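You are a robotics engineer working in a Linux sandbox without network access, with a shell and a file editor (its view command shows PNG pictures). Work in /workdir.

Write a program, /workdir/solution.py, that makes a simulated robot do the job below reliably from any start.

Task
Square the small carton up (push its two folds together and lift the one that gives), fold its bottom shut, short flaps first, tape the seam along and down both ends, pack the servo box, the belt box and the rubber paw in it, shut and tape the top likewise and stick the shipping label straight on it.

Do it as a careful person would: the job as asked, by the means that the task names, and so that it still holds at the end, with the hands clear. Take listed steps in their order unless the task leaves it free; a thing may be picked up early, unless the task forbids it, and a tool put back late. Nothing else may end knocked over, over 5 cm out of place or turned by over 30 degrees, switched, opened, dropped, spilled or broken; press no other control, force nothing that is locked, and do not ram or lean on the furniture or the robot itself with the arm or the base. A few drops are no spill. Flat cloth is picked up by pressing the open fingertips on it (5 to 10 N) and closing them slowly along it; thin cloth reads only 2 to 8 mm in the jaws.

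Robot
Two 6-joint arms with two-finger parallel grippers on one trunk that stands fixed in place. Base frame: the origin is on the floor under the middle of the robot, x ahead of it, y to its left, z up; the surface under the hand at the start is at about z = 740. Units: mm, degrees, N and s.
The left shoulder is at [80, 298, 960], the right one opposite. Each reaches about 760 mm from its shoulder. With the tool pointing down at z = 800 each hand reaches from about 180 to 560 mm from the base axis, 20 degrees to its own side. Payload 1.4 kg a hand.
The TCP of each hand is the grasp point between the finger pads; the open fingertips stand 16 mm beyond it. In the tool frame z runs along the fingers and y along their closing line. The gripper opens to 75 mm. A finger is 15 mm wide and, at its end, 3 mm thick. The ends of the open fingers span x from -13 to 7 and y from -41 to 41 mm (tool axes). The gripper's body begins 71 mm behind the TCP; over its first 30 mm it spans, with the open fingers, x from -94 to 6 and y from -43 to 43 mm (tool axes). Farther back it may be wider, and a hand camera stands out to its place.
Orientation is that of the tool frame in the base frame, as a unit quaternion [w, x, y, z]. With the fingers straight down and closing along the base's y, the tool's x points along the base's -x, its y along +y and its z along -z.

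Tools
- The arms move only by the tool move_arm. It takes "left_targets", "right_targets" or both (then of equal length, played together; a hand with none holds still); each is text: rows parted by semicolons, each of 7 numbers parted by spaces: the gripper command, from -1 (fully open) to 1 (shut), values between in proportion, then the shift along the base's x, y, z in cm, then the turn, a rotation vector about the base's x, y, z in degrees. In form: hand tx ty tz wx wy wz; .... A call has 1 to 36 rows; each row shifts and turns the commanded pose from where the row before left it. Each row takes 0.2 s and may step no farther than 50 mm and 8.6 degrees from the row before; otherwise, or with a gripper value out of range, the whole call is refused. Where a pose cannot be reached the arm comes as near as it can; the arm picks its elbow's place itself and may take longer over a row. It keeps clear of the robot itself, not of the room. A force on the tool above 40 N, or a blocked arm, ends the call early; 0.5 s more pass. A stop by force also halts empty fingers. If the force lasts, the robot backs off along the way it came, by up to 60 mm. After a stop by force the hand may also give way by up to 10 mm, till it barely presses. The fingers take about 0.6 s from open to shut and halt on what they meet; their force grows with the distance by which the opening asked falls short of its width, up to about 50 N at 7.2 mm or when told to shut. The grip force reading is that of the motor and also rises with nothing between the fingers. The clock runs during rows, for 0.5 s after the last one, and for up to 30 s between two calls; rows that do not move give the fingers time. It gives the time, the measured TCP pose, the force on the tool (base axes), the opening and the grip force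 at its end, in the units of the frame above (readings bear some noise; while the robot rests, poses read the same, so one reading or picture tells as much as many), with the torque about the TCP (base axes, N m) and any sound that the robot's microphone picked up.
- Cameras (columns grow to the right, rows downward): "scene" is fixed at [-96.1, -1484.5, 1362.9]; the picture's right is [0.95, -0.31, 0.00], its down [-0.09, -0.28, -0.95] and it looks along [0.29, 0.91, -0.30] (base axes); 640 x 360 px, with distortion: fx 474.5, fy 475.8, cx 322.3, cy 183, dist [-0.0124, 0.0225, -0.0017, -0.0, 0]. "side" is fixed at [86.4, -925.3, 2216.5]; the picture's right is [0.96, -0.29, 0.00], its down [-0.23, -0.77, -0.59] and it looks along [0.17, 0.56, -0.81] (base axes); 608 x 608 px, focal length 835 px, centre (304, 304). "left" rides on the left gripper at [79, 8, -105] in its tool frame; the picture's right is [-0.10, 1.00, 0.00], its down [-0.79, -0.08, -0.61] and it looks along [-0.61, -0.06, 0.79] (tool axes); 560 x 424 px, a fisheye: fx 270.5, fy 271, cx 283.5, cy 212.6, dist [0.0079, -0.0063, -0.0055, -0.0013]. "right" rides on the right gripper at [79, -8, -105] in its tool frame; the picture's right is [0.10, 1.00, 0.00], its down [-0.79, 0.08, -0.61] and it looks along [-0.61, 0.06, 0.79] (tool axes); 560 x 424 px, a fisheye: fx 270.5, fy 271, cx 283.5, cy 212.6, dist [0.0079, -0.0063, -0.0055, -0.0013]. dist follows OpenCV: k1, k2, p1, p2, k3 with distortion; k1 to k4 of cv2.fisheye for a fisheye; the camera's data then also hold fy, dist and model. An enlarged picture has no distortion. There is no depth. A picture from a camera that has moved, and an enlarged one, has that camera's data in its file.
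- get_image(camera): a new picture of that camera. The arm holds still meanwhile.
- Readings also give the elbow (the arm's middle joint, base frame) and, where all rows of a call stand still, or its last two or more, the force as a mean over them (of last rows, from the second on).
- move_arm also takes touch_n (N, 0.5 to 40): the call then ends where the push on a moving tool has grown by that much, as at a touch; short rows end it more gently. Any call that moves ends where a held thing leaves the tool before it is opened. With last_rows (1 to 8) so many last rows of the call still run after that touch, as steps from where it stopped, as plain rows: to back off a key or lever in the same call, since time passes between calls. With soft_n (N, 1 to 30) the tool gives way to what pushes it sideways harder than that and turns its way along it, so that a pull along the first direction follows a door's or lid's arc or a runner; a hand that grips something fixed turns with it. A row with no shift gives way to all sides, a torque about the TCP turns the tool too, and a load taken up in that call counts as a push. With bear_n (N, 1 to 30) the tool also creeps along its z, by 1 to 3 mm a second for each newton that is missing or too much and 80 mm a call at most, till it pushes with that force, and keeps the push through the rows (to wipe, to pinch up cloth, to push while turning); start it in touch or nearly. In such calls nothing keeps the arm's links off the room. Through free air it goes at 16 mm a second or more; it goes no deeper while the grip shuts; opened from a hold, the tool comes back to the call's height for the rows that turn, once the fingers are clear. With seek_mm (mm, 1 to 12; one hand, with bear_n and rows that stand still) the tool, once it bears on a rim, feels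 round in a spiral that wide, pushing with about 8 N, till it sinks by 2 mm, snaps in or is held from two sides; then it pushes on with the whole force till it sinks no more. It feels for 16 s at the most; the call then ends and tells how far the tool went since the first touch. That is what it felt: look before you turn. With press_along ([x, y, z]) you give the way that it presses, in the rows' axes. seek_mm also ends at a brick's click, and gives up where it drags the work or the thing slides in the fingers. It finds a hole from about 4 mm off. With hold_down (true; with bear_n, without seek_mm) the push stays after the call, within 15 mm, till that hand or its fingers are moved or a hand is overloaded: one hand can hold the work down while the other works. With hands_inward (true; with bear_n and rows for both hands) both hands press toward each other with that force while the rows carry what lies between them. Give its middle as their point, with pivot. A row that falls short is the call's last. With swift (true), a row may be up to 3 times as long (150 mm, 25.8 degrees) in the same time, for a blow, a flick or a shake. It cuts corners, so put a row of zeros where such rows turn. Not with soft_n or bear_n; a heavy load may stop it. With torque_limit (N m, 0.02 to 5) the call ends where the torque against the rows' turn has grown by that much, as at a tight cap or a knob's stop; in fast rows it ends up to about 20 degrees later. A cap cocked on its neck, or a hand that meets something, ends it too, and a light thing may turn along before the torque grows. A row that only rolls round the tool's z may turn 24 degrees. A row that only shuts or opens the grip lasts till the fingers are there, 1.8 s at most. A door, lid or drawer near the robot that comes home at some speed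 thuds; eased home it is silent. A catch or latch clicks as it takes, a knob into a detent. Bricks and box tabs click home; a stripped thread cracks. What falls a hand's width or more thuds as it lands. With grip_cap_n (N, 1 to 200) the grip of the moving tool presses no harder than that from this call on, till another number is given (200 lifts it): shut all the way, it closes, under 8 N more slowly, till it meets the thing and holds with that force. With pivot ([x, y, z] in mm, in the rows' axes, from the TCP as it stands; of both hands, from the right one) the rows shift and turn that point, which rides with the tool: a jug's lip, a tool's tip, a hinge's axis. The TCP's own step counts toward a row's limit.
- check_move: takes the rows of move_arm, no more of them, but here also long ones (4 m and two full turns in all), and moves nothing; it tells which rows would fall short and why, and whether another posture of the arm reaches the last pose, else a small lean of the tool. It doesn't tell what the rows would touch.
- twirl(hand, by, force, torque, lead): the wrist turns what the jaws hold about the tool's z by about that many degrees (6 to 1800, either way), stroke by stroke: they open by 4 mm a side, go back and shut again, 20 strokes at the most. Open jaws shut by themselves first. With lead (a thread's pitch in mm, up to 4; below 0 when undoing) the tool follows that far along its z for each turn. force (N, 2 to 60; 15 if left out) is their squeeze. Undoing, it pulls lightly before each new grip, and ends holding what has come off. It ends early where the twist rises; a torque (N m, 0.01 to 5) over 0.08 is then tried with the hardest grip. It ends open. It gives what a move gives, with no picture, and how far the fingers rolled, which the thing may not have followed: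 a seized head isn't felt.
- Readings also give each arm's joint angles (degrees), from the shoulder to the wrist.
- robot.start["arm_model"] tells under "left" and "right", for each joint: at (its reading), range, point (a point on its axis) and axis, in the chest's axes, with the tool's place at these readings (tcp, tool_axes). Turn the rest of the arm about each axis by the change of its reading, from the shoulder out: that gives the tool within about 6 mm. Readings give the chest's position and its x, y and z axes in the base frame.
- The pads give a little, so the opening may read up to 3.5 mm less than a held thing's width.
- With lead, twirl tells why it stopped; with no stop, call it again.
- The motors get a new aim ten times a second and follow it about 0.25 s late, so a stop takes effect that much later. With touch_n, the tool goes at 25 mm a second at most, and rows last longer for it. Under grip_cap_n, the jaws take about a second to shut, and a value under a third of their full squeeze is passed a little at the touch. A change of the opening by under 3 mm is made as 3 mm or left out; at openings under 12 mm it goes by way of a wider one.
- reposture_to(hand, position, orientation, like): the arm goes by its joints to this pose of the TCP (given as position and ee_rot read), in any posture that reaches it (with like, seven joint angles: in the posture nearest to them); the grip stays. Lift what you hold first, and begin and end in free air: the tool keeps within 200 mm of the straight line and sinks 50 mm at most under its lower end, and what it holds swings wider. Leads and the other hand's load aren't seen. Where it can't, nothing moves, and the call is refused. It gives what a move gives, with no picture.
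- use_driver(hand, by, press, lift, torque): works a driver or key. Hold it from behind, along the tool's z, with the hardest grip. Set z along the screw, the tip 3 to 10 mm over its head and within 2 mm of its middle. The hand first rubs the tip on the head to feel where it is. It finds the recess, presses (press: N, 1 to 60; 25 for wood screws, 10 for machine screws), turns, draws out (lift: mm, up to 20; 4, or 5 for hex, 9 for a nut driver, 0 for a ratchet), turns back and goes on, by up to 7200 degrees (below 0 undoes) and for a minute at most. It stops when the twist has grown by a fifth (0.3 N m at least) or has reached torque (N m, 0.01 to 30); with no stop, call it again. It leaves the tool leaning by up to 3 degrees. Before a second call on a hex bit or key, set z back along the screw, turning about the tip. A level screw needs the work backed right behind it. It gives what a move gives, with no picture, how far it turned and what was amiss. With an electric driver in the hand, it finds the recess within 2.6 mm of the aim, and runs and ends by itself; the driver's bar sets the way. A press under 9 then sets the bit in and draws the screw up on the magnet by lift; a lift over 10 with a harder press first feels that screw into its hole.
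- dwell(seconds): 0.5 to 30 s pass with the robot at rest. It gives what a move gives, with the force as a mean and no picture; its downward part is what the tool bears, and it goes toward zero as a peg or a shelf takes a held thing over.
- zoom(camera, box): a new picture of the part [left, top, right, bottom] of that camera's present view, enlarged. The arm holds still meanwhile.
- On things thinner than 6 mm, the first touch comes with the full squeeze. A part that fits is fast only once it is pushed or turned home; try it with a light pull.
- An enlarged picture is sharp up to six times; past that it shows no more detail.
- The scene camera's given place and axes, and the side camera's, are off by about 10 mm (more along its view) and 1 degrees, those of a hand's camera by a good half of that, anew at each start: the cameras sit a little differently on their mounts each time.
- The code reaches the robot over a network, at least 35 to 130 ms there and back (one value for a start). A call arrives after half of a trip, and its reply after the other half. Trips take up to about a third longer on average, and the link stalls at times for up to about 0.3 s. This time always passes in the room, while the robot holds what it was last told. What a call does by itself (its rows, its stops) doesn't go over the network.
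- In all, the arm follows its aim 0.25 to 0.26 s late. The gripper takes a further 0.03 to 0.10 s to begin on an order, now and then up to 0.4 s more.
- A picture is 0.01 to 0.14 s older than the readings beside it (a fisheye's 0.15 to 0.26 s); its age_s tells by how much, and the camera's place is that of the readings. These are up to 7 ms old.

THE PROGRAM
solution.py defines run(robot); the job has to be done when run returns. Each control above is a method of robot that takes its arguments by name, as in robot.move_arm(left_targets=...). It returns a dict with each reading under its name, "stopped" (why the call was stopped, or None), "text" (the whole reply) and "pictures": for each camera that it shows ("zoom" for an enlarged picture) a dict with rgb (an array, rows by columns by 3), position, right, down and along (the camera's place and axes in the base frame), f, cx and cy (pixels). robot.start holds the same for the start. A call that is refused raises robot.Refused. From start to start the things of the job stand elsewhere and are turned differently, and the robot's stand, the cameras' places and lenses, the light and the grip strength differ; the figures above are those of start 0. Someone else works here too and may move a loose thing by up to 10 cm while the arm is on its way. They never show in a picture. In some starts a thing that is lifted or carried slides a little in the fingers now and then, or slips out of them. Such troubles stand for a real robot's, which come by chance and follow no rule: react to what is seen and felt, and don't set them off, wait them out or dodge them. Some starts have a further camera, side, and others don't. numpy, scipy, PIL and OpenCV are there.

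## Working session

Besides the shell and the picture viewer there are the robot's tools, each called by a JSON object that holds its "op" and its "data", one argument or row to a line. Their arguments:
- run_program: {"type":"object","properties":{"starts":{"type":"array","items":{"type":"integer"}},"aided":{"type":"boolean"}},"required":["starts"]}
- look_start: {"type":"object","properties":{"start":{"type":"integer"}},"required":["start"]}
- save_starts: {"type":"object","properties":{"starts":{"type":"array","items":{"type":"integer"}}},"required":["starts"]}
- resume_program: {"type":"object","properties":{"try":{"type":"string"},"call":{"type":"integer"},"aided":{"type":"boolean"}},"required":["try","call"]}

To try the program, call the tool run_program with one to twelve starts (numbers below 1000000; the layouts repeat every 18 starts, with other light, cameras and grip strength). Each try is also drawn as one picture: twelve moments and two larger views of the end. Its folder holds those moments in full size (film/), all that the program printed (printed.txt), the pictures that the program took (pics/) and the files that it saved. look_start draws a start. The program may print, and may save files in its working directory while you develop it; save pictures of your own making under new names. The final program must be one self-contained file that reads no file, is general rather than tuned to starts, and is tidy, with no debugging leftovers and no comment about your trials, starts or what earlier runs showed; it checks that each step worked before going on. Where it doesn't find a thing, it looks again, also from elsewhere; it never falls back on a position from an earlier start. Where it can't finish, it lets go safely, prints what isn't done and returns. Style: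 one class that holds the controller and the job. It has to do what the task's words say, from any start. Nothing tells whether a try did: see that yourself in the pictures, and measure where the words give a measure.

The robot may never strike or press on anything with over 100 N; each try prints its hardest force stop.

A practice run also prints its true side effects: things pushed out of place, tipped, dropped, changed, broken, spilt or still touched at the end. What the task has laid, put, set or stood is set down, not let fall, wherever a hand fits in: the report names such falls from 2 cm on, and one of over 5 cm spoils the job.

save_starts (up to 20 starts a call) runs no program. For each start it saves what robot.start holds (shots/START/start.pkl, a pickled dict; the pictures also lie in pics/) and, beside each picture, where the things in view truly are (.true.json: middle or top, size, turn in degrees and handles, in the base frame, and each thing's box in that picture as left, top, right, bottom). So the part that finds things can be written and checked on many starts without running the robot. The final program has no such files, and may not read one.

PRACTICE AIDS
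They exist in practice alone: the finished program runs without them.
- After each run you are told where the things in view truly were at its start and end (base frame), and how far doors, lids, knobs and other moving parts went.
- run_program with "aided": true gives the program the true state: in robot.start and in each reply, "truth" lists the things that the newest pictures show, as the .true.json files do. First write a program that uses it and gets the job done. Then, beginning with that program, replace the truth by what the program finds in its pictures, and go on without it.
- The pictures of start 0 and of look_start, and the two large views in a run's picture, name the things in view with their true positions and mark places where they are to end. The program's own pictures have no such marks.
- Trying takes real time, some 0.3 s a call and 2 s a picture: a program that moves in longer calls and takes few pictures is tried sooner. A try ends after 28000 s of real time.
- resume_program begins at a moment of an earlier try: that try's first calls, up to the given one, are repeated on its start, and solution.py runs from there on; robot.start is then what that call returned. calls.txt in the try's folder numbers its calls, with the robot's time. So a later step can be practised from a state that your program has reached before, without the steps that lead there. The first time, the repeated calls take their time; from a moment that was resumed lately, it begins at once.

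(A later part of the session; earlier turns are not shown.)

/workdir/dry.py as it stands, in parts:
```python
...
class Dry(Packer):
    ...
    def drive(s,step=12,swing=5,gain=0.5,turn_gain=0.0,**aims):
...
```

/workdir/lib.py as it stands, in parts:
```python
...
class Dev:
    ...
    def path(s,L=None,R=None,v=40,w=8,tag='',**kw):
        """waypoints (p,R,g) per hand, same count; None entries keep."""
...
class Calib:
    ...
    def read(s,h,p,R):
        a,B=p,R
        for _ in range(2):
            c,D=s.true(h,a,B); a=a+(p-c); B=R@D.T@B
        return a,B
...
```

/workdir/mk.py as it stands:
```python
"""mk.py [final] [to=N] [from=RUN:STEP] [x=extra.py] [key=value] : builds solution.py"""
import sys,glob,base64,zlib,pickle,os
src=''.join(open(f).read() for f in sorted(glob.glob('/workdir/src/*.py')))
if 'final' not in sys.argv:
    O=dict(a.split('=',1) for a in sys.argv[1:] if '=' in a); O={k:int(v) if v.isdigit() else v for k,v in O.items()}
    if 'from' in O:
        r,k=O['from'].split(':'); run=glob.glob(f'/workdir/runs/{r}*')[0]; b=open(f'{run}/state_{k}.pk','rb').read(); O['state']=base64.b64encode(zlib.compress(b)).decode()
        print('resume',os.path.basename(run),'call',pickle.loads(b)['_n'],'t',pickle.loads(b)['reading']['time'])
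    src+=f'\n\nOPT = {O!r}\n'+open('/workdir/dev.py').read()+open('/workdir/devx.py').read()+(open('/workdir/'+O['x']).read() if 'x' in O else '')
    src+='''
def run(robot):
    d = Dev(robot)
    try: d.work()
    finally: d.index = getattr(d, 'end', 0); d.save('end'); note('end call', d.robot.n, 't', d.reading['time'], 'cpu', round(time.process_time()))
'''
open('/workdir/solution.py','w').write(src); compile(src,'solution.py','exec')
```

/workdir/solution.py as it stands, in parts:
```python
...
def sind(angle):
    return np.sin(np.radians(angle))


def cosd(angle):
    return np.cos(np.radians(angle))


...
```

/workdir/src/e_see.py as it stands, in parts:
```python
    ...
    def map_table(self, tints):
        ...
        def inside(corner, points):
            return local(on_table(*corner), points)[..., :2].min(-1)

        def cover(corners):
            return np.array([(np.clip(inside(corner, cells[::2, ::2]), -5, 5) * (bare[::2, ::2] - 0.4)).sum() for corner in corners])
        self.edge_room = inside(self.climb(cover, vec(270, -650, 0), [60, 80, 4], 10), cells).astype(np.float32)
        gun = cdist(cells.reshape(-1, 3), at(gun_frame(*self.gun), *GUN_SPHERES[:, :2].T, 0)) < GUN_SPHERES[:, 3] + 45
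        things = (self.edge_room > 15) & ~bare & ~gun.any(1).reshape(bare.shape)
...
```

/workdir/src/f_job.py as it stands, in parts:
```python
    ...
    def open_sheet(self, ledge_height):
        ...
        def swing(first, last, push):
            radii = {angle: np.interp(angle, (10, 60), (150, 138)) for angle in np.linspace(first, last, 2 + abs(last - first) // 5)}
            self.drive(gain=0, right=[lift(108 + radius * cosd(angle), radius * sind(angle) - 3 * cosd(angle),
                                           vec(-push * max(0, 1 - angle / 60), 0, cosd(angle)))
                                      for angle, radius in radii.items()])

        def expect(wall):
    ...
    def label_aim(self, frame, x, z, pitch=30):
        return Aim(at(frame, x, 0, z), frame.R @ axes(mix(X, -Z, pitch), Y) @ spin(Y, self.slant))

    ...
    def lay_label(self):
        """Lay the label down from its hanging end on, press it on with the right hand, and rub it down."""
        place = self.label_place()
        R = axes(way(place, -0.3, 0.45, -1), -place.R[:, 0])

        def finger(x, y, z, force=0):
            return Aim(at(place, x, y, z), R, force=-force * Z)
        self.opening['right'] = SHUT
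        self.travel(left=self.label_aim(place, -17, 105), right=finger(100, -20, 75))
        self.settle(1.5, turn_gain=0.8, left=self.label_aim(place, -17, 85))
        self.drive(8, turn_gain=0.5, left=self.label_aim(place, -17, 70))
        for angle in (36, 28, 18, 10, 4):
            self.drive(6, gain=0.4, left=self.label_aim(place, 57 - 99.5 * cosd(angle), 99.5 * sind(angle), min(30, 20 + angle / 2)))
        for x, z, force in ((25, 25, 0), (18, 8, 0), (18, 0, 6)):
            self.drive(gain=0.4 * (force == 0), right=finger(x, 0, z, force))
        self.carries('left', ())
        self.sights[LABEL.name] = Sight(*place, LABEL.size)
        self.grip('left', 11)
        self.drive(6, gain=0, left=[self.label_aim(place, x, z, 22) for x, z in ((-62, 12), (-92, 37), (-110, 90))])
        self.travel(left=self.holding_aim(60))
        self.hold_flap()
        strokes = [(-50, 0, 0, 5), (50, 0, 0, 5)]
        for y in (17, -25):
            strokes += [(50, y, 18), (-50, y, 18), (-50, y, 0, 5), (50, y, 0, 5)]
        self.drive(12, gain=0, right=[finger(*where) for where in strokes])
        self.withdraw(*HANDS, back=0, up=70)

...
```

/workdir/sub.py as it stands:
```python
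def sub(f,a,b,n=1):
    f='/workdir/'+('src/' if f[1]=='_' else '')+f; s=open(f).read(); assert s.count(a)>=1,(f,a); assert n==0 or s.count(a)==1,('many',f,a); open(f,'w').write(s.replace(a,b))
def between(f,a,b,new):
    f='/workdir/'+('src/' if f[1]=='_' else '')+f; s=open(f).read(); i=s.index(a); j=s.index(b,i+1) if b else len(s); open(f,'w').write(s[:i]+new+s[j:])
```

```bash
cd /workdir && cat src/c_shapes.py; awk 'length>130{print FILENAME": "FNR": "length}' src/*.py; python3 -m pyflakes --version 2>&1 | head -1
```

```text
# ------------------------------------------------------------------------------------------ shapes in pictures

def tint_of(rgb):
    """Log brightness, log red over green and log green over blue: the last two hardly change in shadow."""
    red, green, blue = np.moveaxis(np.log(cv2.GaussianBlur(rgb.astype(np.float32), (0, 0), 0.9) + 10), -1, 0)
    return stack((red + green + blue) / 3, red - green, green - blue).astype(np.float32)


def ramp(value, low, high):
    """From -1 at `low` to 1 at `high`, and no farther."""
    return np.clip(2 * (value - low) / (high - low) - 1, -1, 1)


def warmth(tint):
    return tint[..., 1] + tint[..., 2]


def rosiness(tint):
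    return tint[..., 1] - tint[..., 2]


def looks_card(tint):
    """These tests tell from -1 to 1 how well a tint, less the table's own, fits a material."""
    return np.minimum(ramp(warmth(tint), -0.05, 0.15), ramp(rosiness(tint), 0.4, 0.2))


def looks_brown(tint):
    return np.minimum(ramp(warmth(tint), -0.3, -0.12), ramp(np.abs(rosiness(tint)), 0.45, 0.25))


def looks_red(tint):
    return ramp(rosiness(tint), 0.3, 0.7)


def blueness(tint):
    return -tint[..., 2]


def blackness(tint):
    return -tint[..., 0] - 3 * np.maximum(np.abs(rosiness(tint) - 0.05) - 0.15, 0) - 2 * np.maximum(warmth(tint) + 0.2, 0)


def whiteness(tint):
    return tint[..., 0] - np.maximum(warmth(tint) + 0.25, 0)


def edge_maps(view):
    """For eight directions across an edge, how clear such an edge is at each pixel, from 0 to 1."""
    du, dv = (cv2.Sobel(view.tint * np.float32([1, 3, 3]), -1, *order) for order in ((1, 0), (0, 1)))
    uu, uv, vv = dot(du, du), dot(du, dv), dot(dv, dv)
    total = uu + vv + 1e-9
    peak = cv2.dilate(total, np.ones((3, 3))) + 5 * np.median(total[view.clear > 0])
    strength = np.where(view.clear > 0, total / peak, 0)
    return [(strength * ((uu * cosd(a) ** 2 + uv * sind(2 * a) + vv * sind(a) ** 2) / total) ** 3).astype(np.float32)
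            for a in np.arange(8) * 22.5]


def blurred_edges(views, blur):
    """Each view's edge maps, blurred and set one below the other. They are kept with the view."""
    for view in views:
        if 0 not in view.edges:
            view.edges[0] = edge_maps(view)
        if blur not in view.edges:
            view.edges[blur] = np.vstack([cv2.GaussianBlur(edges, (0, 0), blur) for edges in view.edges[0]])
    return [view.edges[blur] for view in views]


def outline(solids):
    """Samples along the edges of one set of solids: their part, and their place and direction in its half axes."""
    samples = []
    for part, (halves, is_round) in enumerate(zip(solids.halves, solids.round)):
        size = 2 * norm(halves.T)
        if is_round:
            angles, ends = grid(np.linspace(0, 360, int(size[0] / 3), endpoint=False), (-1, 1)).T
            samples.append((part, heading(angles) + ends[:, None] * Z, heading(angles + 90)))
            continue
        for axis in np.flatnonzero(size > 8):
            count = int(size[axis] / 14) + 2
            places = grid((2 * np.arange(count) + 1) / count - 1, (-1, 1), (-1, 1))
            samples.append((part, np.roll(places, axis, 1), np.eye(3)[axis] + 0 * places))
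    parts, places, directions = zip(*samples)
    return np.repeat(parts, list(map(len, places))), np.vstack(places), np.vstack(directions)


def spots(solids, parts, places):
    """The points that lie at these places in these parts."""
    weights = np.zeros((len(parts), len(solids.round), 4))
    weights[np.arange(len(parts)), parts] = np.c_[places, np.ones(len(parts))]
    frames = np.concatenate([np.swapaxes(solids.halves, -1, -2), solids.centres[..., None, :]], -2)
    return weights.reshape(len(parts), -1) @ frames.reshape(*frames.shape[:-3], -1, 3)


def unhidden(solids, points, eye):
    """Which points none of the solids hides from the eye."""
    into = np.linalg.inv(solids.halves * np.where(solids.round[:, None], (0.8, 0.8, 1), 1)[:, None])
    start = ((points + 0.5 * unit(eye - points)) - solids.centres[:, None]) @ into.transpose(0, 2, 1)
    along = (eye - points) @ into.transpose(0, 2, 1) + 1e-9
    middle, half = -start / along, np.abs(0.999 / along)
    return ~(np.maximum((middle - half).max(-1), 0) < (middle + half).min(-1)).any(0)


def edge_score(views, maps, shape, about):
    """A function that tells for guesses near `about` how well the shape's edges lie on edges in the views.

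    Also returns on how many samples it is based.
    """
    solids = shape(about)
    parts, places, directions = outline(solids)
    points = spots(solids, parts, places)
    onward = points + unit(np.einsum('nij,nj->ni', solids.halves[parts], directions))
    shown = []
    for view, image in zip(views, maps):
        uv = project(view, points)
        seen = unhidden(solids, points, view.p) & (sample(view.clear, uv) > 0)
        du, dv = (project(view, onward) - uv)[seen].T
        rows = np.round(atand(du, -dv) / 22.5) % 8 * len(view.clear)
        shown.append((view, image, seen, stack(0, rows)))
    count = max(10, sum(seen.sum() for _, _, seen, _ in shown))

    def score(guesses):
        everywhere = spots(shape(guesses), parts, places)
        total = sum(sample(image, np.clip(project(view, everywhere[..., seen, :]), 0, np.flip(view.clear.shape) - 1)
                           + shift).sum(-1) for view, image, seen, shift in shown if seen.any())
        return (total + np.zeros(guesses.shape[:-1])) / count
    return score, count


def colour_score(views, images, shape, about):
    """A function that tells for guesses how well the shape's parts lie on its colour in the views."""
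    halves = shape(about).halves
    inner = np.array([[0.7, 0.7, 0.7], [-0.7, -0.7, 0.7], [0.7, -0.7, -0.7], [-0.7, 0.7, -0.7], [0, 0, 0]])
    parts, places = np.repeat(np.arange(len(halves)), len(inner)), np.tile(inner, (len(halves), 1))

    def score(guesses):
        points = spots(shape(guesses), parts, places)
        return np.mean([sample(image, project(view, points)).mean(-1) for view, image in zip(views, images)], 0)
    return score


def placed(solids, origin, R):
    centres, halves, is_round = solids
    return Solids(origin[..., None, :] + centres @ np.swapaxes(R, -1, -2), R[..., None, :, :] @ halves, np.array(is_round))


def blocks(*parts):
    """Upright solids from rows of middle, size and roundness."""
    return Solids(np.array([part[0] for part in parts], float), np.array([np.diag(part[1]) / 2 for part in parts]),
                  np.array([part[2] for part in parts]))


def standing(solids):
    """The shape of a rigid thing as a function of its x, y, yaw and, if given, its height above the table."""
    return lambda guess: placed(solids, stack(guess[..., 0], guess[..., 1], TABLE + guess[..., 3:].sum(-1)),
                                spin(Z, guess[..., 2]))


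GUN = blocks((HANDLE, (126, 22, 34), False), (HUB, (73, 73, 52), True), (HUB, (106, 106, 48), True),
             (ROLLER, (24, 24, 50), True), ((7, -4.5, 1.5), (100, 53, 3), False))
GUN_RED = ((HANDLE - 10 * X, (120, 12, 12), False), (HUB + 24 * Z, (60, 60, 4), True))    # the hub shows on one side only
GUN_PROFILE = grid(0, (-60, 64), (0, 58))
GUN_SPHERES = np.array([[-135, -15, 29, 24], [-100, -15, 29, 24], [-20, -15, 29, 30], [37, 11, 29, 60],
                        [95, -25, 29, 36], [140, -42, 29, 30]], float)


def gun_frame(x, y, yaw, roll):
    """The gun's frame where it rests on the table, rolled about its length from the side on which it belongs."""
    R = spin(Z, yaw) @ spin(X, roll)
    return Pose(vec(x, y, TABLE - (GUN_PROFILE @ R[2]).min()) - HUB[2] * R[:, 2] * (X + Y), R)


def gun_gap(one, other):
    """By how many millimetres and degrees two places of the gun differ."""
    return norm(np.r_[one[:2] - other[:2], 2 * wrap(one[2:] - other[2:])])


def resting(solids, roll):
    """The shape of the gun's solids, rolled so far, as a function of its x, y and yaw."""
    frame = gun_frame(0, 0, 0, roll)
    return standing(placed(solids, frame.p - TABLE * Z, frame.R))


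def gun_grip(x, lean, camera_side):
    """The gun's pose in tool axes when its handle is gripped at x from above, leaning toward the roller."""
    R = axes(mix(-Z, X, lean), camera_side).T
    return Pose(-R @ vec(x, HANDLE[1], HANDLE[2] - 7), R)


TAPE_GRIP = gun_grip(-42, 15, X)
CARRY_GRIPS = [gun_grip(-58, lean, side) for lean, side in ((30, -X), (10, -X), (15, X), (-10, X), (-25, X))]


FLAT = Carton(0, 0, 0, 2.0, np.zeros(4), True, False)
SHEET_RIM = np.vstack([grid(np.linspace(-185, 185, 19), (-124, 124), 0), grid((-185, 185), np.linspace(-104, 104, 11), 0)])


def carton_shape(carton):
    """The carton's walls, working flaps, other flaps and tapes as a function of x, y, yaw, wall angle and four folds."""
    def shape(guess):
        wall, folds = guess[..., 3], guess[..., 4:]
        across = heading(wall)
        along = X + 0 * across
        runs = np.stack([across, across, along, along], -2)
        outward = np.stack([heading(wall + 90), heading(wall - 90), 0 * along - Y, 0 * along + Y], -2)
        middles = np.stack([-LENGTH * along, LENGTH * along, -WIDTH * across, WIDTH * across], -2) / 2 + CARD / 2 * outward
        spans = vec(WIDTH, WIDTH, LENGTH, LENGTH)[:, None] / 2
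        centres, halves = [middles], [stack(runs * spans, outward * CARD / 2, HINGES[:, None] * Z)]
        for end, angles in ((Z, folds), (-Z, 0 * folds + 90 * carton.shut)):
            centres.append(middles + HINGES[:, None] * end + FLAP / 2 * mix(end, -outward, angles))
            halves.append(stack(runs * (spans - 3), CARD / 2 * mix(outward, end, angles), FLAP / 2 * mix(end, -outward, angles)))
        for end in [Z] * carton.taped + [-Z] * carton.shut:
            centres.append(0 * along[..., None, :] + (HINGES[-1] + CARD / 2 - 21) * end)
            halves.append(stack((LENGTH / 2 + CARD + 1) * along, TAPE / 2 * across, 22 * Z)[..., None, :, :])
        height = CARD + WIDTH / 2 * sind(wall) if carton.lying else middle_height(carton)
        return placed((np.concatenate(centres, -2), np.concatenate(halves, -3), [False] * (9 + len(centres))),
                      stack(guess[..., 0], guess[..., 1], TABLE + height), spin(Z, guess[..., 2]) @ spin(X, 90 * carton.lying))
    return shape


def middle_height(carton):
    """How high the middle of the standing carton's walls is above the table."""
    return HINGES[-1] + (CARD / 2 if carton.shut else FLAP)


def carton_numbers(carton):
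    return np.r_[carton[:4], carton.flaps].astype(float)


def leeway(carton):
    """By how much each of the carton's numbers may be off after it has been handled."""
    opened = carton.wall > 5
    return np.r_[12, 12, 5, 1.5 if carton.shut or carton.taped else 5 * opened, np.full(4, 5 * (opened and not carton.taped))]


def carton_frame(carton):
    return on_table(carton.x, carton.y, carton.yaw)


def carton_box(carton):
    frame, solids = carton_frame(carton), carton_shape(carton)(carton_numbers(carton))
    corners = local(frame, solids.centres[:, None] + grid(*[(-1, 1)] * 3) @ solids.halves.transpose(0, 2, 1)).reshape(-1, 3)
    return Box(at(frame, *(corners.min(0) + corners.max(0)) / 2), frame.R, np.ptp(corners, axis=0) / 2)


def crease(carton, flap):
    """The middle of the crease of a flap, with the x axis pointing into the carton and z out of its open end."""
    solids = carton_shape(carton)(carton_numbers(carton))
    _, outward, end = solids.halves[flap].T
    return Pose(solids.centres[flap] + end, axes(end, -outward))


def square_frame(carton):
    """The frame on the table that best fits a standing carton whose corners are not quite square."""
    return on_table(carton.x, carton.y, carton.yaw + (carton.wall - 90) / 2)


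def top_of(carton):
    """How high the shut end of the standing carton is above the table."""
    return middle_height(carton) + HINGES[-1] + CARD


def tape_shown(view, carton, runs):
    """For places along the seam and on down the end walls: 1 where a view shows tape, -1 where it shows none, else 0."""
    frame, end, run = square_frame(carton), LENGTH / 2 + CARD, runs[:, None]
    points = at(frame, np.clip(run, -end, end), vec(-42, -8, 8, 42), top_of(carton) - np.maximum(np.abs(run) - end, 0))
    normals = np.where(np.abs(run) > end, np.sign(run) * frame.R[:, 0], Z)
    uv = project(view, points)
    in_view = (sample(view.clear, uv) > 0).all(-1) & (dot(unit(view.p - points[:, 1]), normals) > 0.2)
    return in_view * np.sign(warmth(sample(view.tint, uv)) @ vec(-0.5, 0.5, 0.5, -0.5) - 0.12)


def block_corners(length, width, height):
    return grid((-length / 2, length / 2), (-width / 2, width / 2), (0, height))


DOME = np.vstack([radius * heading(np.arange(0, 360, 20)) + z * Z for radius, z in ((21, 2), (22, 11), (17, 24), (8, 31))])
SERVO = Thing('servo box', rosiness, np.geomspace(0.08, 0.9, 12), (62, 44, 32), block_corners)
BELT = Thing('belt box', blueness, np.arange(0.1, 0.9, 0.08), (90, 40, 26), block_corners)
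PAW = Thing('rubber paw', blackness, np.arange(-5, -2.6, 0.12), (44, 44, 33), lambda *size: DOME)
LABEL = Thing('label', whiteness, np.arange(4.2, 5.6, 0.08), (114, 76, 0), block_corners)
LABEL_SHEET = blocks((ZERO, (*LABEL.size[:2], 0.3), False))
# The short flaps sweep the carton's ends as they are folded, so all goes in its middle, with the paw on the servo box.
BERTHS = {'servo box': Berth(vec(0, -22, 5), 0, -4, -4), 'belt box': Berth(vec(2, 33, 8), 18, -10, 16),
          'rubber paw': Berth(vec(0, -22, 36), 0, -4, -7)}
COMPASS = heading(np.arange(0, 360, 15))


def fit_outline(view, rim, corners):
    """Lay the shadow that corners cast from the eye over a blob's rim, both in one level plane.

    The corners are given relative to that plane. Returns the x, y and yaw that fit best, and the mean miss.
    """
    yaws = np.arange(-90, 90, 0.5 if np.ptp(corners[:, 2]) == 0 else 3)
    turned_corners, places = corners @ spin(Z, -yaws), np.tile((rim.min(0) + rim.max(0)) / 2, (len(yaws), 1))
    reach, weight = (rim @ COMPASS.T).max(0), 1
    for _ in range(4):
        rays = places[:, None] + turned_corners - view.p
        miss = reach - ((view.p + rays * (rim[0, 2] - view.p[2]) / rays[..., 2:]) @ COMPASS.T).max(1)
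        places += 2 * (weight * miss) @ COMPASS / np.sum(weight + 0 * miss, -1, keepdims=True)
        weight = 1 / (1 + (miss / 4) ** 2)
    misses = np.minimum(np.abs(miss), 6).mean(-1)
    return (*places[misses.argmin(), :2], yaws[misses.argmin()], misses.min())


def blobs_like(view, thing, size, base, tint):
    """Rows of x, y, yaw and miss for all blobs, at all levels of its colour, that are about as large as a thing."""
    measure = np.where(view.clear > 0, thing.measure(tint), -np.inf)
    corners, fits = thing.corners(*size) - size[2] / 2 * Z, [(0, 0, 0, 6)]
    for level in thing.levels:
        mask = cv2.morphologyEx((measure > level).astype(np.uint8), cv2.MORPH_CLOSE, np.ones((3, 3)))
        for contour in cv2.findContours(mask, cv2.RETR_LIST, cv2.CHAIN_APPROX_SIMPLE)[0]:
            rim = on_level(view, cv2.convexHull(contour)[:, 0], base + size[2] / 2)
            if 0.6 < cv2.contourArea(rim[:, :2].astype(np.float32)) / size[0] / size[1] < 2.4:
                fits.append(fit_outline(view, rim, corners))
    return np.array(fits)


def on_map(field, points):
    return sample(field, stack(points[..., 1] - MAP_Y[0], points[..., 0] - MAP_X[0]) / MAP_STEP)


def spread_over(places, points):
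    """Points of a thing on the table, for each of many rows of its x, y and yaw."""
    return stack(places[..., :1], places[..., 1:2], TABLE) + points @ np.swapaxes(spin(Z, places[..., 2]), -1, -2)


def distances(mask):
    """For each cell of a map, how far it is to the nearest cell outside the mask."""
    return MAP_STEP * np.maximum(cv2.distanceTransform(mask, cv2.DIST_L2, 5) - 0.5, 0)
src/e_see.py: 54: 133
src/f_job.py: 256: 133
src/f_job.py: 720: 133
python3.13: No module named pyflakes
```

```bash
cd /workdir && cat > /tmp/ed1.py <<'EOF'
import sys; sys.path.insert(0,'/workdir')
from sub import *
sub('e_see.py',"""            return np.array([(np.clip(inside(corner, cells[::2, ::2]), -5, 5) * (bare[::2, ::2] - 0.4)).sum() for corner in corners])
""","""            return np.array([(np.clip(inside(corner, cells[::2, ::2]), -5, 5) * (bare[::2, ::2] - 0.4)).sum()
                             for corner in corners])
""")
sub('f_job.py',"""            radii = {angle: np.interp(angle, (10, 60), (150, 138)) for angle in np.linspace(first, last, 2 + abs(last - first) // 5)}
""","""            angles = np.linspace(first, last, 2 + abs(last - first) // 5)
""")
sub('f_job.py',"""                                      for angle, radius in radii.items()])
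""","""                                      for angle, radius in zip(angles, np.interp(angles, (10, 60), (150, 138)))])
""")
sub('f_job.py',"""            self.drive(6, gain=0.4, left=self.label_aim(place, 57 - 99.5 * cosd(angle), 99.5 * sind(angle), min(30, 20 + angle / 2)))
""","""            pitch = min(30, 20 + angle / 2)
            self.drive(6, gain=0.4, left=self.label_aim(place, 57 - 99.5 * cosd(angle), 99.5 * sind(angle), pitch))
""")
EOF
python3 /tmp/ed1.py && python3 mk.py final && python3 - <<'EOF'
import ast,re
s=open('/workdir/solution.py').read(); t=ast.parse(s)
names=[]
for n in ast.walk(t):
    if isinstance(n,(ast.FunctionDef,)): names.append(n.name)
for n in t.body:
    if isinstance(n,ast.Assign):
        for x in ast.walk(n.targets[0]):
            if isinstance(x,ast.Name): names.append(x.id)
for n in ast.walk(t):
    if isinstance(n,ast.Attribute) and isinstance(n.ctx,ast.Store): names.append(n.attr)
for nm in sorted(set(names)):
    c=len(re.findall(r'\b'+nm+r'\b',s))
    if c<2: print('unused',nm,c)
# unused locals / args
for f in ast.walk(t):
    if isinstance(f,ast.FunctionDef):
        st={x.id for x in ast.walk(f) if isinstance(x,ast.Name) and isinstance(x.ctx,ast.Store)}|{a.arg for a in f.args.args}
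        ld={x.id for x in ast.walk(f) if isinstance(x,ast.Name) and isinstance(x.ctx,ast.Load)}
        u=st-ld-{'_'}
        if u: print(f.name,u)
print(len(s.splitlines()), max(map(len,s.splitlines())), sum(len(l)>120 for l in s.splitlines()))
EOF
python3 mk.py && python3 dry.py 425 -70 2>&1 | tail -1
```

```text
unused __init__ 1
find_leaflet {'self'}
scan_flaps {'self'}
gun_aim {'self'}
item_aim {'self'}
2067 130 52
[425. -70.] 4:rlean -4 | 5:rlean -4 | 6:rlean -14 | 9:rlean -6 | 12:llean -6 | 14:rlean -4 | 17:arms 3
```

{"op": "run_program", "data": {
  "starts": [73,74,76,77,78,80,83,85,86,87,88,89],
  "aided": true
}}

```text
start 73: the program ran to its end; ended at 1761 s after 848 calls; force stops 0; side effects: none; picture: runs/085_start73/film.png
truly, at the start (base frame, mm): small carton middle [496.0, -90.0, 742.0], turned -97.0 degrees; servo box middle [398.0, 124.0, 764.0], turned 80.0 degrees; small carton inside top [454.0, -85.0, 818.0], turned -97.0 degrees; belt box middle [330.0, 193.0, 761.0], turned 75.0 degrees; rubber paw middle [419.0, 226.0, 764.0], turned -103.0 degrees; shipping label middle [556.0, 227.0, 815.0], turned -91.0 degrees; order board middle [373.0, 183.0, 744.0], turned 77.0 degrees; small carton front bottom flap middle [410.0, -80.0, 742.0], turned to 0.0 degrees (shut 90.0, open 0.0); small carton left bottom flap middle [418.0, -45.0, 748.0], turned to 0.0 degrees (shut 90.0, open 0.0); small carton back bottom flap middle [391.0, -228.0, 751.0], turned to 0.0 degrees (shut 90.0, open 0.0); label feeder middle [582.0, 227.0, 777.0], turned -91.0 degrees; small carton left wall middle [500.0, -56.0, 748.0], turned to 2.0 degrees (shut 90.0, open 0.0); small carton back wall middle [477.0, -239.0, 751.0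], turned to 178.0 degrees (shut 90.0, open 0.0); small carton left top flap middle [582.0, -66.0, 748.0], turned to 0.0 degrees (shut 90.0, open 0.0); small carton front top flap middle [581.0, -101.0, 742.0], turned to 0.0 degrees (shut 90.0, open 0.0); teal t-shirt middle [639.0, 429.0, 772.0], its own corners (two of the hem, then the upper outer ends) [[554.0, 415.0, 742.0], [631.0, 433.0, 741.0], [687.0, 331.0, 741.0], [582.0, 503.0, 741.0]], the middle of its top edge [729.0, 402.0, 742.0], 20% lying open
truly, at the end (base frame, mm): small carton middle [501.0, -44.0, 790.0], turned -46.0 degrees; servo box middle [425.0, -117.0, 759.0], turned 136.0 degrees; small carton inside top [446.0, -97.0, 748.0], turned -46.0 degrees; belt box middle [472.0, -76.0, 760.0], turned -47.0 degrees; rubber paw middle [430.0, -109.0, 792.0], turned 152.0 degrees; shipping label middle [427.0, -120.0, 840.0], turned -136.0 degrees; small carton left top flap middle [398.0, -45.0, 828.0], turned to 98.9 degrees (shut 90.0, open 0.0); small carton front top flap middle [473.0, -71.0, 838.0], turned to 90.5 degrees (shut 90.0, open 0.0); small carton back top flap middle [422.0, -129.0, 838.0], turned to 90.2 degrees (shut 90.0, open 0.0); small carton right top flap middle [498.0, -154.0, 830.0], turned to 96.3 degrees (shut 90.0, open 0.0); small carton left wall middle [370.0, -20.0, 790.0], turned to 87.4 degrees (shut 90.0, open 0.0); small carton back wall middle [395.0, -156.0, 790.0], turned to 92.6 degrees (shut 90.0, open 0.0); small carton left bottom flap middle [398.0, -46.0, 745.0], turned to 89.7 degrees (shut 90.0, open 0.0); red tape gun middle [481.0, -441.0, 769.0], turned 6.0 degrees; small carton front bottom flap middle [473.0, -71.0, 742.0], turned to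 90.0 degrees (shut 90.0, open 0.0); small carton back bottom flap middle [422.0, -129.0, 742.0], turned to 90.0 degrees (shut 90.0, open 0.0)
truly, parts that move: small carton front bottom flap turns from 90 (shut) to 0 (open) degrees: 0 at the start, -19.9 to 90.6 on the way, 90 at the end; small carton left bottom flap turns from 90 (shut) to 0 (open) degrees: 0 at the start, 0 to 170 on the way, 89.7 at the end; small carton back bottom flap turns from 90 (shut) to 0 (open) degrees: 0 at the start, -14.1 to 90.5 on the way, 90 at the end; small carton left wall turns from 90 (shut) to 0 (open) degrees: 2 at the start, 2 to 135 on the way, 87.4 at the end; small carton back wall turns from 90 (shut) to 0 (open) degrees: 178 at the start, 45 to 178 on the way, 92.6 at the end; small carton left top flap turns from 90 (shut) to 0 (open) degrees: 0 at the start, -1.3 to 168.8 on the way, 98.9 at the end; small carton front top flap turns from 90 (shut) to 0 (open) degrees: 0 at the start, -14.3 to 90.5 on the way, 90.5 at the end; small carton back top flap turns from 90 (shut) to 0 (open) degrees: 0 at the start, -20 to 90.5 on the way, 90.2 at the end
The carton is packed, taped and labelled.

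start 74: the program ran to its end; ended at 1842 s after 908 calls; force stops 0; side effects: none; picture: runs/085_start74/film.png
truly, at the start (base frame, mm): servo box middle [440.0, 171.0, 764.0], turned 150.0 degrees; small carton inside top [510.0, -51.0, 818.0], turned -179.0 degrees; belt box middle [352.0, 130.0, 761.0], turned 145.0 degrees; rubber paw middle [352.0, 225.0, 764.0], turned -33.0 degrees; shipping label middle [552.0, 205.0, 815.0], turned -90.0 degrees; small carton back wall middle [361.0, -97.0, 751.0], turned to 178.0 degrees (shut 90.0, open 0.0); small carton right wall middle [326.0, -98.0, 744.0], turned to 2.0 degrees (shut 90.0, open 0.0); small carton right top flap middle [328.0, -180.0, 744.0], turned to -0.0 degrees (shut 90.0, open 0.0); small carton back top flap middle [363.0, -183.0, 751.0], turned to 0.0 degrees (shut 90.0, open 0.0); small carton right bottom flap middle [324.0, -15.0, 744.0], turned to -0.0 degrees (shut 90.0, open 0.0); small carton back bottom flap middle [359.0, -11.0, 751.0], turned to 0.0 degrees (shut 90.0, open 0.0); small carton front top flap middle [513.0, -179.0, 742.0], turned to 0.0 degrees (shut 90.0, open 0.0); small carton front bottom flap middle [509.0, -7.0, 742.0], turned to 0.0 degrees (shut 90.0, open 0.0); shop rag middle [83.0, 772.0, 961.0], its own corners [[194.0, 658.0, 961.0], [199.0, 876.0, 961.0], [-21.0, 882.0, 961.0], [-26.0, 664.0, 961.0]], 100% lying open; small carton left wall middle [546.0, -92.0, 748.0], turned to 2.0 degrees (shut 90.0, open 0.0); small carton left top flap middle [548.0, -175.0, 748.0], turned to 0.0 degrees (shut 90.0, open 0.0)
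truly, at the end (base frame, mm): small carton middle [492.0, -72.0, 790.0], turned -41.0 degrees; small carton inside top [441.0, -130.0, 748.0], turned -41.0 degrees; belt box middle [468.0, -104.0, 760.0], turned -43.0 degrees; shipping label middle [426.0, -153.0, 841.0], turned -130.0 degrees; small carton left top flap middle [387.0, -82.0, 828.0], turned to 98.9 degrees (shut 90.0, open 0.0); small carton back top flap middle [418.0, -161.0, 838.0], turned to 90.5 degrees (shut 90.0, open 0.0); small carton front top flap middle [467.0, -101.0, 838.0], turned to 90.6 degrees (shut 90.0, open 0.0); small carton left wall middle [358.0, -57.0, 790.0], turned to 88.6 degrees (shut 90.0, open 0.0); small carton back wall middle [393.0, -190.0, 790.0], turned to 91.4 degrees (shut 90.0, open 0.0); small carton right top flap middle [498.0, -180.0, 829.0], turned to 97.2 degrees (shut 90.0, open 0.0); red tape gun middle [465.0, -456.0, 769.0], turned -1.0 degrees; small carton left bottom flap middle [388.0, -82.0, 745.0], turned to 89.7 degrees (shut 90.0, open 0.0); small carton back bottom flap middle [418.0, -161.0, 742.0], turned to 90.0 degrees (shut 90.0, open 0.0); small carton front bottom flap middle [467.0, -101.0, 742.0], turned to 90.0 degrees (shut 90.0, open 0.0); small carton right wall middle [527.0, -205.0, 790.0], turned to 88.6 degrees (shut 90.0, open 0.0); order board middle [376.0, 167.0, 744.0], turned 147.0 degrees
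truly, parts that move: small carton back wall turns from 90 (shut) to 0 (open) degrees: 178 at the start, 45 to 178 on the way, 91.4 at the end; small carton right wall turns from 90 (shut) to 0 (open) degrees: 2 at the start, 2 to 135.1 on the way, 88.6 at the end; small carton right top flap turns from 90 (shut) to 0 (open) degrees: -0 at the start, -2.6 to 167.2 on the way, 97.2 at the end; small carton back top flap turns from 90 (shut) to 0 (open) degrees: 0 at the start, -19.6 to 90.8 on the way, 90.5 at the end; small carton right bottom flap turns from 90 (shut) to 0 (open) degrees: -0 at the start, -3.4 to 170.4 on the way, 89.7 at the end; small carton back bottom flap turns from 90 (shut) to 0 (open) degrees: 0 at the start, -14.2 to 90.7 on the way, 90 at the end; small carton front top flap turns from 90 (shut) to 0 (open) degrees: 0 at the start, -16.6 to 90.7 on the way, 90.6 at the end; small carton front bottom flap turns from 90 (shut) to 0 (open) degrees: 0 at the start, -19.4 to 90.8 on the way, 90 at the end
Trouble: the tape does not take hold.
The carton is packed, taped and labelled.

start 76: the program ran to its end; ended at 1811 s after 888 calls; force stops 0; side effects: none; picture: runs/085_start76/film.png
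truly, at the start (base frame, mm): small carton middle [509.0, 43.0, 742.0], turned -93.0 degrees; servo box middle [435.0, 254.0, 764.0], turned 94.0 degrees; small carton inside top [467.0, 45.0, 818.0], turned -93.0 degrees; belt box middle [352.0, 304.0, 761.0], turned 89.0 degrees; rubber paw middle [431.0, 357.0, 764.0], turned -89.0 degrees; shipping label middle [585.0, 303.0, 815.0], turned -91.0 degrees; small carton front bottom flap middle [423.0, 48.0, 742.0], turned to 0.0 degrees (shut 90.0, open 0.0); small carton back bottom flap middle [415.0, -102.0, 751.0], turned to 0.0 degrees (shut 90.0, open 0.0); small carton left bottom flap middle [429.0, 83.0, 748.0], turned to 0.0 degrees (shut 90.0, open 0.0); order board middle [396.0, 305.0, 744.0], turned 91.0 degrees; small carton right bottom flap middle [418.0, -137.0, 744.0], turned to -0.0 degrees (shut 90.0, open 0.0); small carton left wall middle [511.0, 78.0, 748.0], turned to 2.0 degrees (shut 90.0, open 0.0); small carton back wall middle [502.0, -106.0, 751.0], turned to 178.0 degrees (shut 90.0, open 0.0); small carton right wall middle [500.0, -142.0, 744.0], turned to 2.0 degrees (shut 90.0, open 0.0); small carton left top flap middle [593.0, 74.0, 748.0], turned to 0.0 degrees (shut 90.0, open 0.0); small carton front top flap middle [595.0, 39.0, 742.0], turned to 0.0 degrees (shut 90.0, open 0.0)
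truly, at the end (base frame, mm): small carton middle [486.0, 12.0, 790.0], turned -43.0 degrees; servo box middle [415.0, -64.0, 759.0], turned -41.0 degrees; small carton inside top [434.0, -44.0, 748.0], turned -43.0 degrees; belt box middle [460.0, -22.0, 760.0], turned -44.0 degrees; rubber paw middle [416.0, -62.0, 792.0], turned -63.0 degrees; shipping label middle [416.0, -67.0, 840.0], turned -133.0 degrees; small carton back top flap middle [412.0, -76.0, 838.0], turned to 90.3 degrees (shut 90.0, open 0.0); small carton front top flap middle [460.0, -16.0, 838.0], turned to 90.4 degrees (shut 90.0, open 0.0); small carton left top flap middle [383.0, 6.0, 828.0], turned to 98.5 degrees (shut 90.0, open 0.0); small carton right top flap middle [489.0, -98.0, 829.0], turned to 97.1 degrees (shut 90.0, open 0.0); small carton left wall middle [355.0, 31.0, 790.0], turned to 87.4 degrees (shut 90.0, open 0.0); small carton back wall middle [386.0, -104.0, 790.0], turned to 92.6 degrees (shut 90.0, open 0.0); red tape gun middle [540.0, -360.0, 769.0], turned 10.0 degrees; small carton right wall middle [517.0, -123.0, 790.0], turned to 87.4 degrees (shut 90.0, open 0.0); small carton left bottom flap middle [384.0, 6.0, 745.0], turned to 89.7 degrees (shut 90.0, open 0.0); small carton back bottom flap middle [412.0, -76.0, 742.0], turned to 90.0 degrees (shut 90.0, open 0.0)
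truly, parts that move: small carton front bottom flap turns from 90 (shut) to 0 (open) degrees: 0 at the start, -20.7 to 90.6 on the way, 90 at the end; small carton back bottom flap turns from 90 (shut) to 0 (open) degrees: 0 at the start, -15 to 90.5 on the way, 90 at the end; small carton left bottom flap turns from 90 (shut) to 0 (open) degrees: 0 at the start, 0 to 169.2 on the way, 89.7 at the end; small carton right bottom flap turns from 90 (shut) to 0 (open) degrees: -0 at the start, -0.8 to 169.6 on the way, 89.7 at the end; small carton left wall turns from 90 (shut) to 0 (open) degrees: 2 at the start, 2 to 135 on the way, 87.4 at the end; small carton back wall turns from 90 (shut) to 0 (open) degrees: 178 at the start, 45 to 178 on the way, 92.6 at the end; small carton right wall turns from 90 (shut) to 0 (open) degrees: 2 at the start, 2 to 135 on the way, 87.4 at the end; small carton left top flap turns from 90 (shut) to 0 (open) degrees: 0 at the start, 0 to 167.6 on the way, 98.5 at the end
The carton is packed, taped and labelled.

start 77: the program ran to its end; ended at 1653 s after 811 calls; force stops 0; side effects: none; picture: runs/085_start77/film.png
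truly, at the start (base frame, mm): small carton middle [440.0, -31.0, 742.0], turned -99.0 degrees; servo box middle [340.0, 317.0, 764.0], turned -87.0 degrees; small carton inside top [399.0, -24.0, 818.0], turned -99.0 degrees; belt box middle [422.0, 265.0, 761.0], turned -92.0 degrees; rubber paw middle [342.0, 213.0, 764.0], turned 90.0 degrees; shipping label middle [536.0, 204.0, 815.0], turned -105.0 degrees; order board middle [378.0, 265.0, 744.0], turned -90.0 degrees; small carton front bottom flap middle [355.0, -17.0, 742.0], turned to 0.0 degrees (shut 90.0, open 0.0); small carton left bottom flap middle [365.0, 17.0, 748.0], turned to 0.0 degrees (shut 90.0, open 0.0); small carton back bottom flap middle [330.0, -165.0, 751.0], turned to 0.0 degrees (shut 90.0, open 0.0); small carton right bottom flap middle [328.0, -200.0, 744.0], turned to -0.0 degrees (shut 90.0, open 0.0); small carton left wall middle [446.0, 4.0, 748.0], turned to 2.0 degrees (shut 90.0, open 0.0); small carton back wall middle [416.0, -179.0, 751.0], turned to 178.0 degrees (shut 90.0, open 0.0); small carton right wall middle [410.0, -214.0, 744.0], turned to 2.0 degrees (shut 90.0, open 0.0); label feeder middle [561.0, 198.0, 777.0], turned -105.0 degrees; small carton front top flap middle [525.0, -45.0, 742.0], turned to 0.0 degrees (shut 90.0, open 0.0)
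truly, at the end (base frame, mm): small carton middle [494.0, -3.0, 790.0], turned -44.0 degrees; small carton inside top [441.0, -58.0, 748.0], turned -44.0 degrees; belt box middle [467.0, -36.0, 760.0], turned -44.0 degrees; rubber paw middle [425.0, -79.0, 792.0], turned 166.0 degrees; shipping label middle [425.0, -80.0, 840.0], turned -133.0 degrees; small carton front top flap middle [468.0, -30.0, 838.0], turned to 90.5 degrees (shut 90.0, open 0.0); small carton left top flap middle [391.0, -7.0, 828.0], turned to 99.2 degrees (shut 90.0, open 0.0); small carton back top flap middle [418.0, -90.0, 838.0], turned to 90.3 degrees (shut 90.0, open 0.0); small carton right top flap middle [495.0, -113.0, 828.0], turned to 99.1 degrees (shut 90.0, open 0.0); small carton left wall middle [363.0, 18.0, 790.0], turned to 87.4 degrees (shut 90.0, open 0.0); small carton back wall middle [392.0, -117.0, 790.0], turned to 92.6 degrees (shut 90.0, open 0.0); small carton left bottom flap middle [391.0, -8.0, 745.0], turned to 89.7 degrees (shut 90.0, open 0.0); red tape gun middle [467.0, -420.0, 769.0], turned -12.0 degrees; small carton right wall middle [523.0, -138.0, 790.0], turned to 87.4 degrees (shut 90.0, open 0.0); small carton front bottom flap middle [468.0, -30.0, 742.0], turned to 90.0 degrees (shut 90.0, open 0.0); small carton back bottom flap middle [418.0, -90.0, 742.0], turned to 90.0 degrees (shut 90.0, open 0.0)
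truly, parts that move: small carton front bottom flap turns from 90 (shut) to 0 (open) degrees: 0 at the start, -19.7 to 90.6 on the way, 90 at the end; small carton left bottom flap turns from 90 (shut) to 0 (open) degrees: 0 at the start, 0 to 169.3 on the way, 89.7 at the end; small carton back bottom flap turns from 90 (shut) to 0 (open) degrees: 0 at the start, -14.6 to 90.6 on the way, 90 at the end; small carton right bottom flap turns from 90 (shut) to 0 (open) degrees: -0 at the start, -2.5 to 170.6 on the way, 89.7 at the end; small carton left wall turns from 90 (shut) to 0 (open) degrees: 2 at the start, 2 to 135 on the way, 87.4 at the end; small carton back wall turns from 90 (shut) to 0 (open) degrees: 178 at the start, 45 to 178 on the way, 92.6 at the end; small carton right wall turns from 90 (shut) to 0 (open) degrees: 2 at the start, 2 to 135 on the way, 87.4 at the end; small carton front top flap turns from 90 (shut) to 0 (open) degrees: 0 at the start, -16.5 to 90.5 on the way, 90.5 at the end
The carton is packed, taped and labelled.

start 78: the program ran to its end; ended at 1716 s after 840 calls; force stops 0; side effects: none; picture: runs/085_start78/film.png
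truly, at the start (base frame, mm): servo box middle [397.0, 209.0, 764.0], turned 69.0 degrees; small carton inside top [439.0, -53.0, 818.0], turned -98.0 degrees; belt box middle [343.0, 290.0, 761.0], turned 64.0 degrees; rubber paw middle [437.0, 305.0, 764.0], turned -114.0 degrees; shipping label middle [577.0, 178.0, 815.0], turned -95.0 degrees; order board middle [383.0, 272.0, 744.0], turned 66.0 degrees; small carton front bottom flap middle [396.0, -47.0, 742.0], turned to 0.0 degrees (shut 90.0, open 0.0); small carton left bottom flap middle [404.0, -13.0, 748.0], turned to 0.0 degrees (shut 90.0, open 0.0); small carton back bottom flap middle [375.0, -196.0, 751.0], turned to 0.0 degrees (shut 90.0, open 0.0); small carton right bottom flap middle [374.0, -231.0, 744.0], turned to -0.0 degrees (shut 90.0, open 0.0); small carton left wall middle [486.0, -24.0, 748.0], turned to 2.0 degrees (shut 90.0, open 0.0); small carton back wall middle [461.0, -207.0, 751.0], turned to 178.0 degrees (shut 90.0, open 0.0); small carton right wall middle [456.0, -242.0, 744.0], turned to 2.0 degrees (shut 90.0, open 0.0); small carton left top flap middle [567.0, -35.0, 748.0], turned to 0.0 degrees (shut 90.0, open 0.0); small carton front top flap middle [567.0, -70.0, 742.0], turned to 0.0 degrees (shut 90.0, open 0.0); small carton back top flap middle [546.0, -219.0, 751.0], turned to 0.0 degrees (shut 90.0, open 0.0)
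truly, at the end (base frame, mm): small carton middle [485.0, -21.0, 790.0], turned -45.0 degrees; servo box middle [415.0, -96.0, 759.0], turned -44.0 degrees; small carton inside top [431.0, -75.0, 748.0], turned -45.0 degrees; belt box middle [459.0, -53.0, 760.0], turned 133.0 degrees; rubber paw middle [420.0, -92.0, 792.0], turned 114.0 degrees; shipping label middle [413.0, -101.0, 840.0], turned -135.0 degrees; small carton front top flap middle [458.0, -48.0, 838.0], turned to 90.4 degrees (shut 90.0, open 0.0); small carton left top flap middle [382.0, -24.0, 828.0], turned to 98.8 degrees (shut 90.0, open 0.0); small carton back top flap middle [409.0, -107.0, 838.0], turned to 90.3 degrees (shut 90.0, open 0.0); small carton right top flap middle [485.0, -131.0, 829.0], turned to 97.3 degrees (shut 90.0, open 0.0); small carton left wall middle [354.0, 1.0, 790.0], turned to 87.4 degrees (shut 90.0, open 0.0); small carton back wall middle [382.0, -134.0, 790.0], turned to 92.6 degrees (shut 90.0, open 0.0); red tape gun middle [438.0, -453.0, 769.0], turned -7.0 degrees; small carton left bottom flap middle [382.0, -24.0, 745.0], turned to 89.7 degrees (shut 90.0, open 0.0); small carton front bottom flap middle [458.0, -48.0, 742.0], turned to 90.0 degrees (shut 90.0, open 0.0); small carton right wall middle [513.0, -156.0, 790.0], turned to 87.4 degrees (shut 90.0, open 0.0)
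truly, parts that move: small carton front bottom flap turns from 90 (shut) to 0 (open) degrees: 0 at the start, -20 to 90.6 on the way, 90 at the end; small carton left bottom flap turns from 90 (shut) to 0 (open) degrees: 0 at the start, 0 to 169.7 on the way, 89.7 at the end; small carton back bottom flap turns from 90 (shut) to 0 (open) degrees: 0 at the start, -13.9 to 90.6 on the way, 90 at the end; small carton right bottom flap turns from 90 (shut) to 0 (open) degrees: -0 at the start, -2.1 to 171 on the way, 89.7 at the end; small carton left wall turns from 90 (shut) to 0 (open) degrees: 2 at the start, 2 to 135 on the way, 87.4 at the end; small carton back wall turns from 90 (shut) to 0 (open) degrees: 178 at the start, 45 to 178 on the way, 92.6 at the end; small carton right wall turns from 90 (shut) to 0 (open) degrees: 2 at the start, 2 to 135 on the way, 87.4 at the end; small carton left top flap turns from 90 (shut) to 0 (open) degrees: 0 at the start, 0 to 169.5 on the way, 98.8 at the end
The carton is packed, taped and labelled.

start 80: the program ran to its end; ended at 1910 s after 904 calls; force stops 0; side effects: none; picture: runs/085_start80/film.png
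truly, at the start (base frame, mm): servo box middle [461.0, 274.0, 764.0], turned 78.0 degrees; small carton inside top [472.0, 6.0, 818.0], turned -103.0 degrees; belt box middle [395.0, 345.0, 761.0], turned 73.0 degrees; rubber paw middle [486.0, 375.0, 764.0], turned -105.0 degrees; shipping label middle [642.0, 326.0, 815.0], turned -92.0 degrees; small carton front bottom flap middle [429.0, 16.0, 742.0], turned to 0.0 degrees (shut 90.0, open 0.0); small carton left bottom flap middle [441.0, 49.0, 748.0], turned to 0.0 degrees (shut 90.0, open 0.0); small carton back bottom flap middle [395.0, -130.0, 751.0], turned to 0.0 degrees (shut 90.0, open 0.0); order board middle [438.0, 334.0, 744.0], turned 75.0 degrees; small carton right bottom flap middle [390.0, -165.0, 744.0], turned to -0.0 degrees (shut 90.0, open 0.0); small carton left wall middle [521.0, 31.0, 748.0], turned to 2.0 degrees (shut 90.0, open 0.0); small carton back wall middle [479.0, -150.0, 751.0], turned to 178.0 degrees (shut 90.0, open 0.0); small carton right wall middle [471.0, -184.0, 744.0], turned to 2.0 degrees (shut 90.0, open 0.0); small carton left top flap middle [601.0, 12.0, 748.0], turned to 0.0 degrees (shut 90.0, open 0.0); small carton front top flap middle [597.0, -23.0, 742.0], turned to 0.0 degrees (shut 90.0, open 0.0); small carton back top flap middle [563.0, -169.0, 751.0], turned to 0.0 degrees (shut 90.0, open 0.0)
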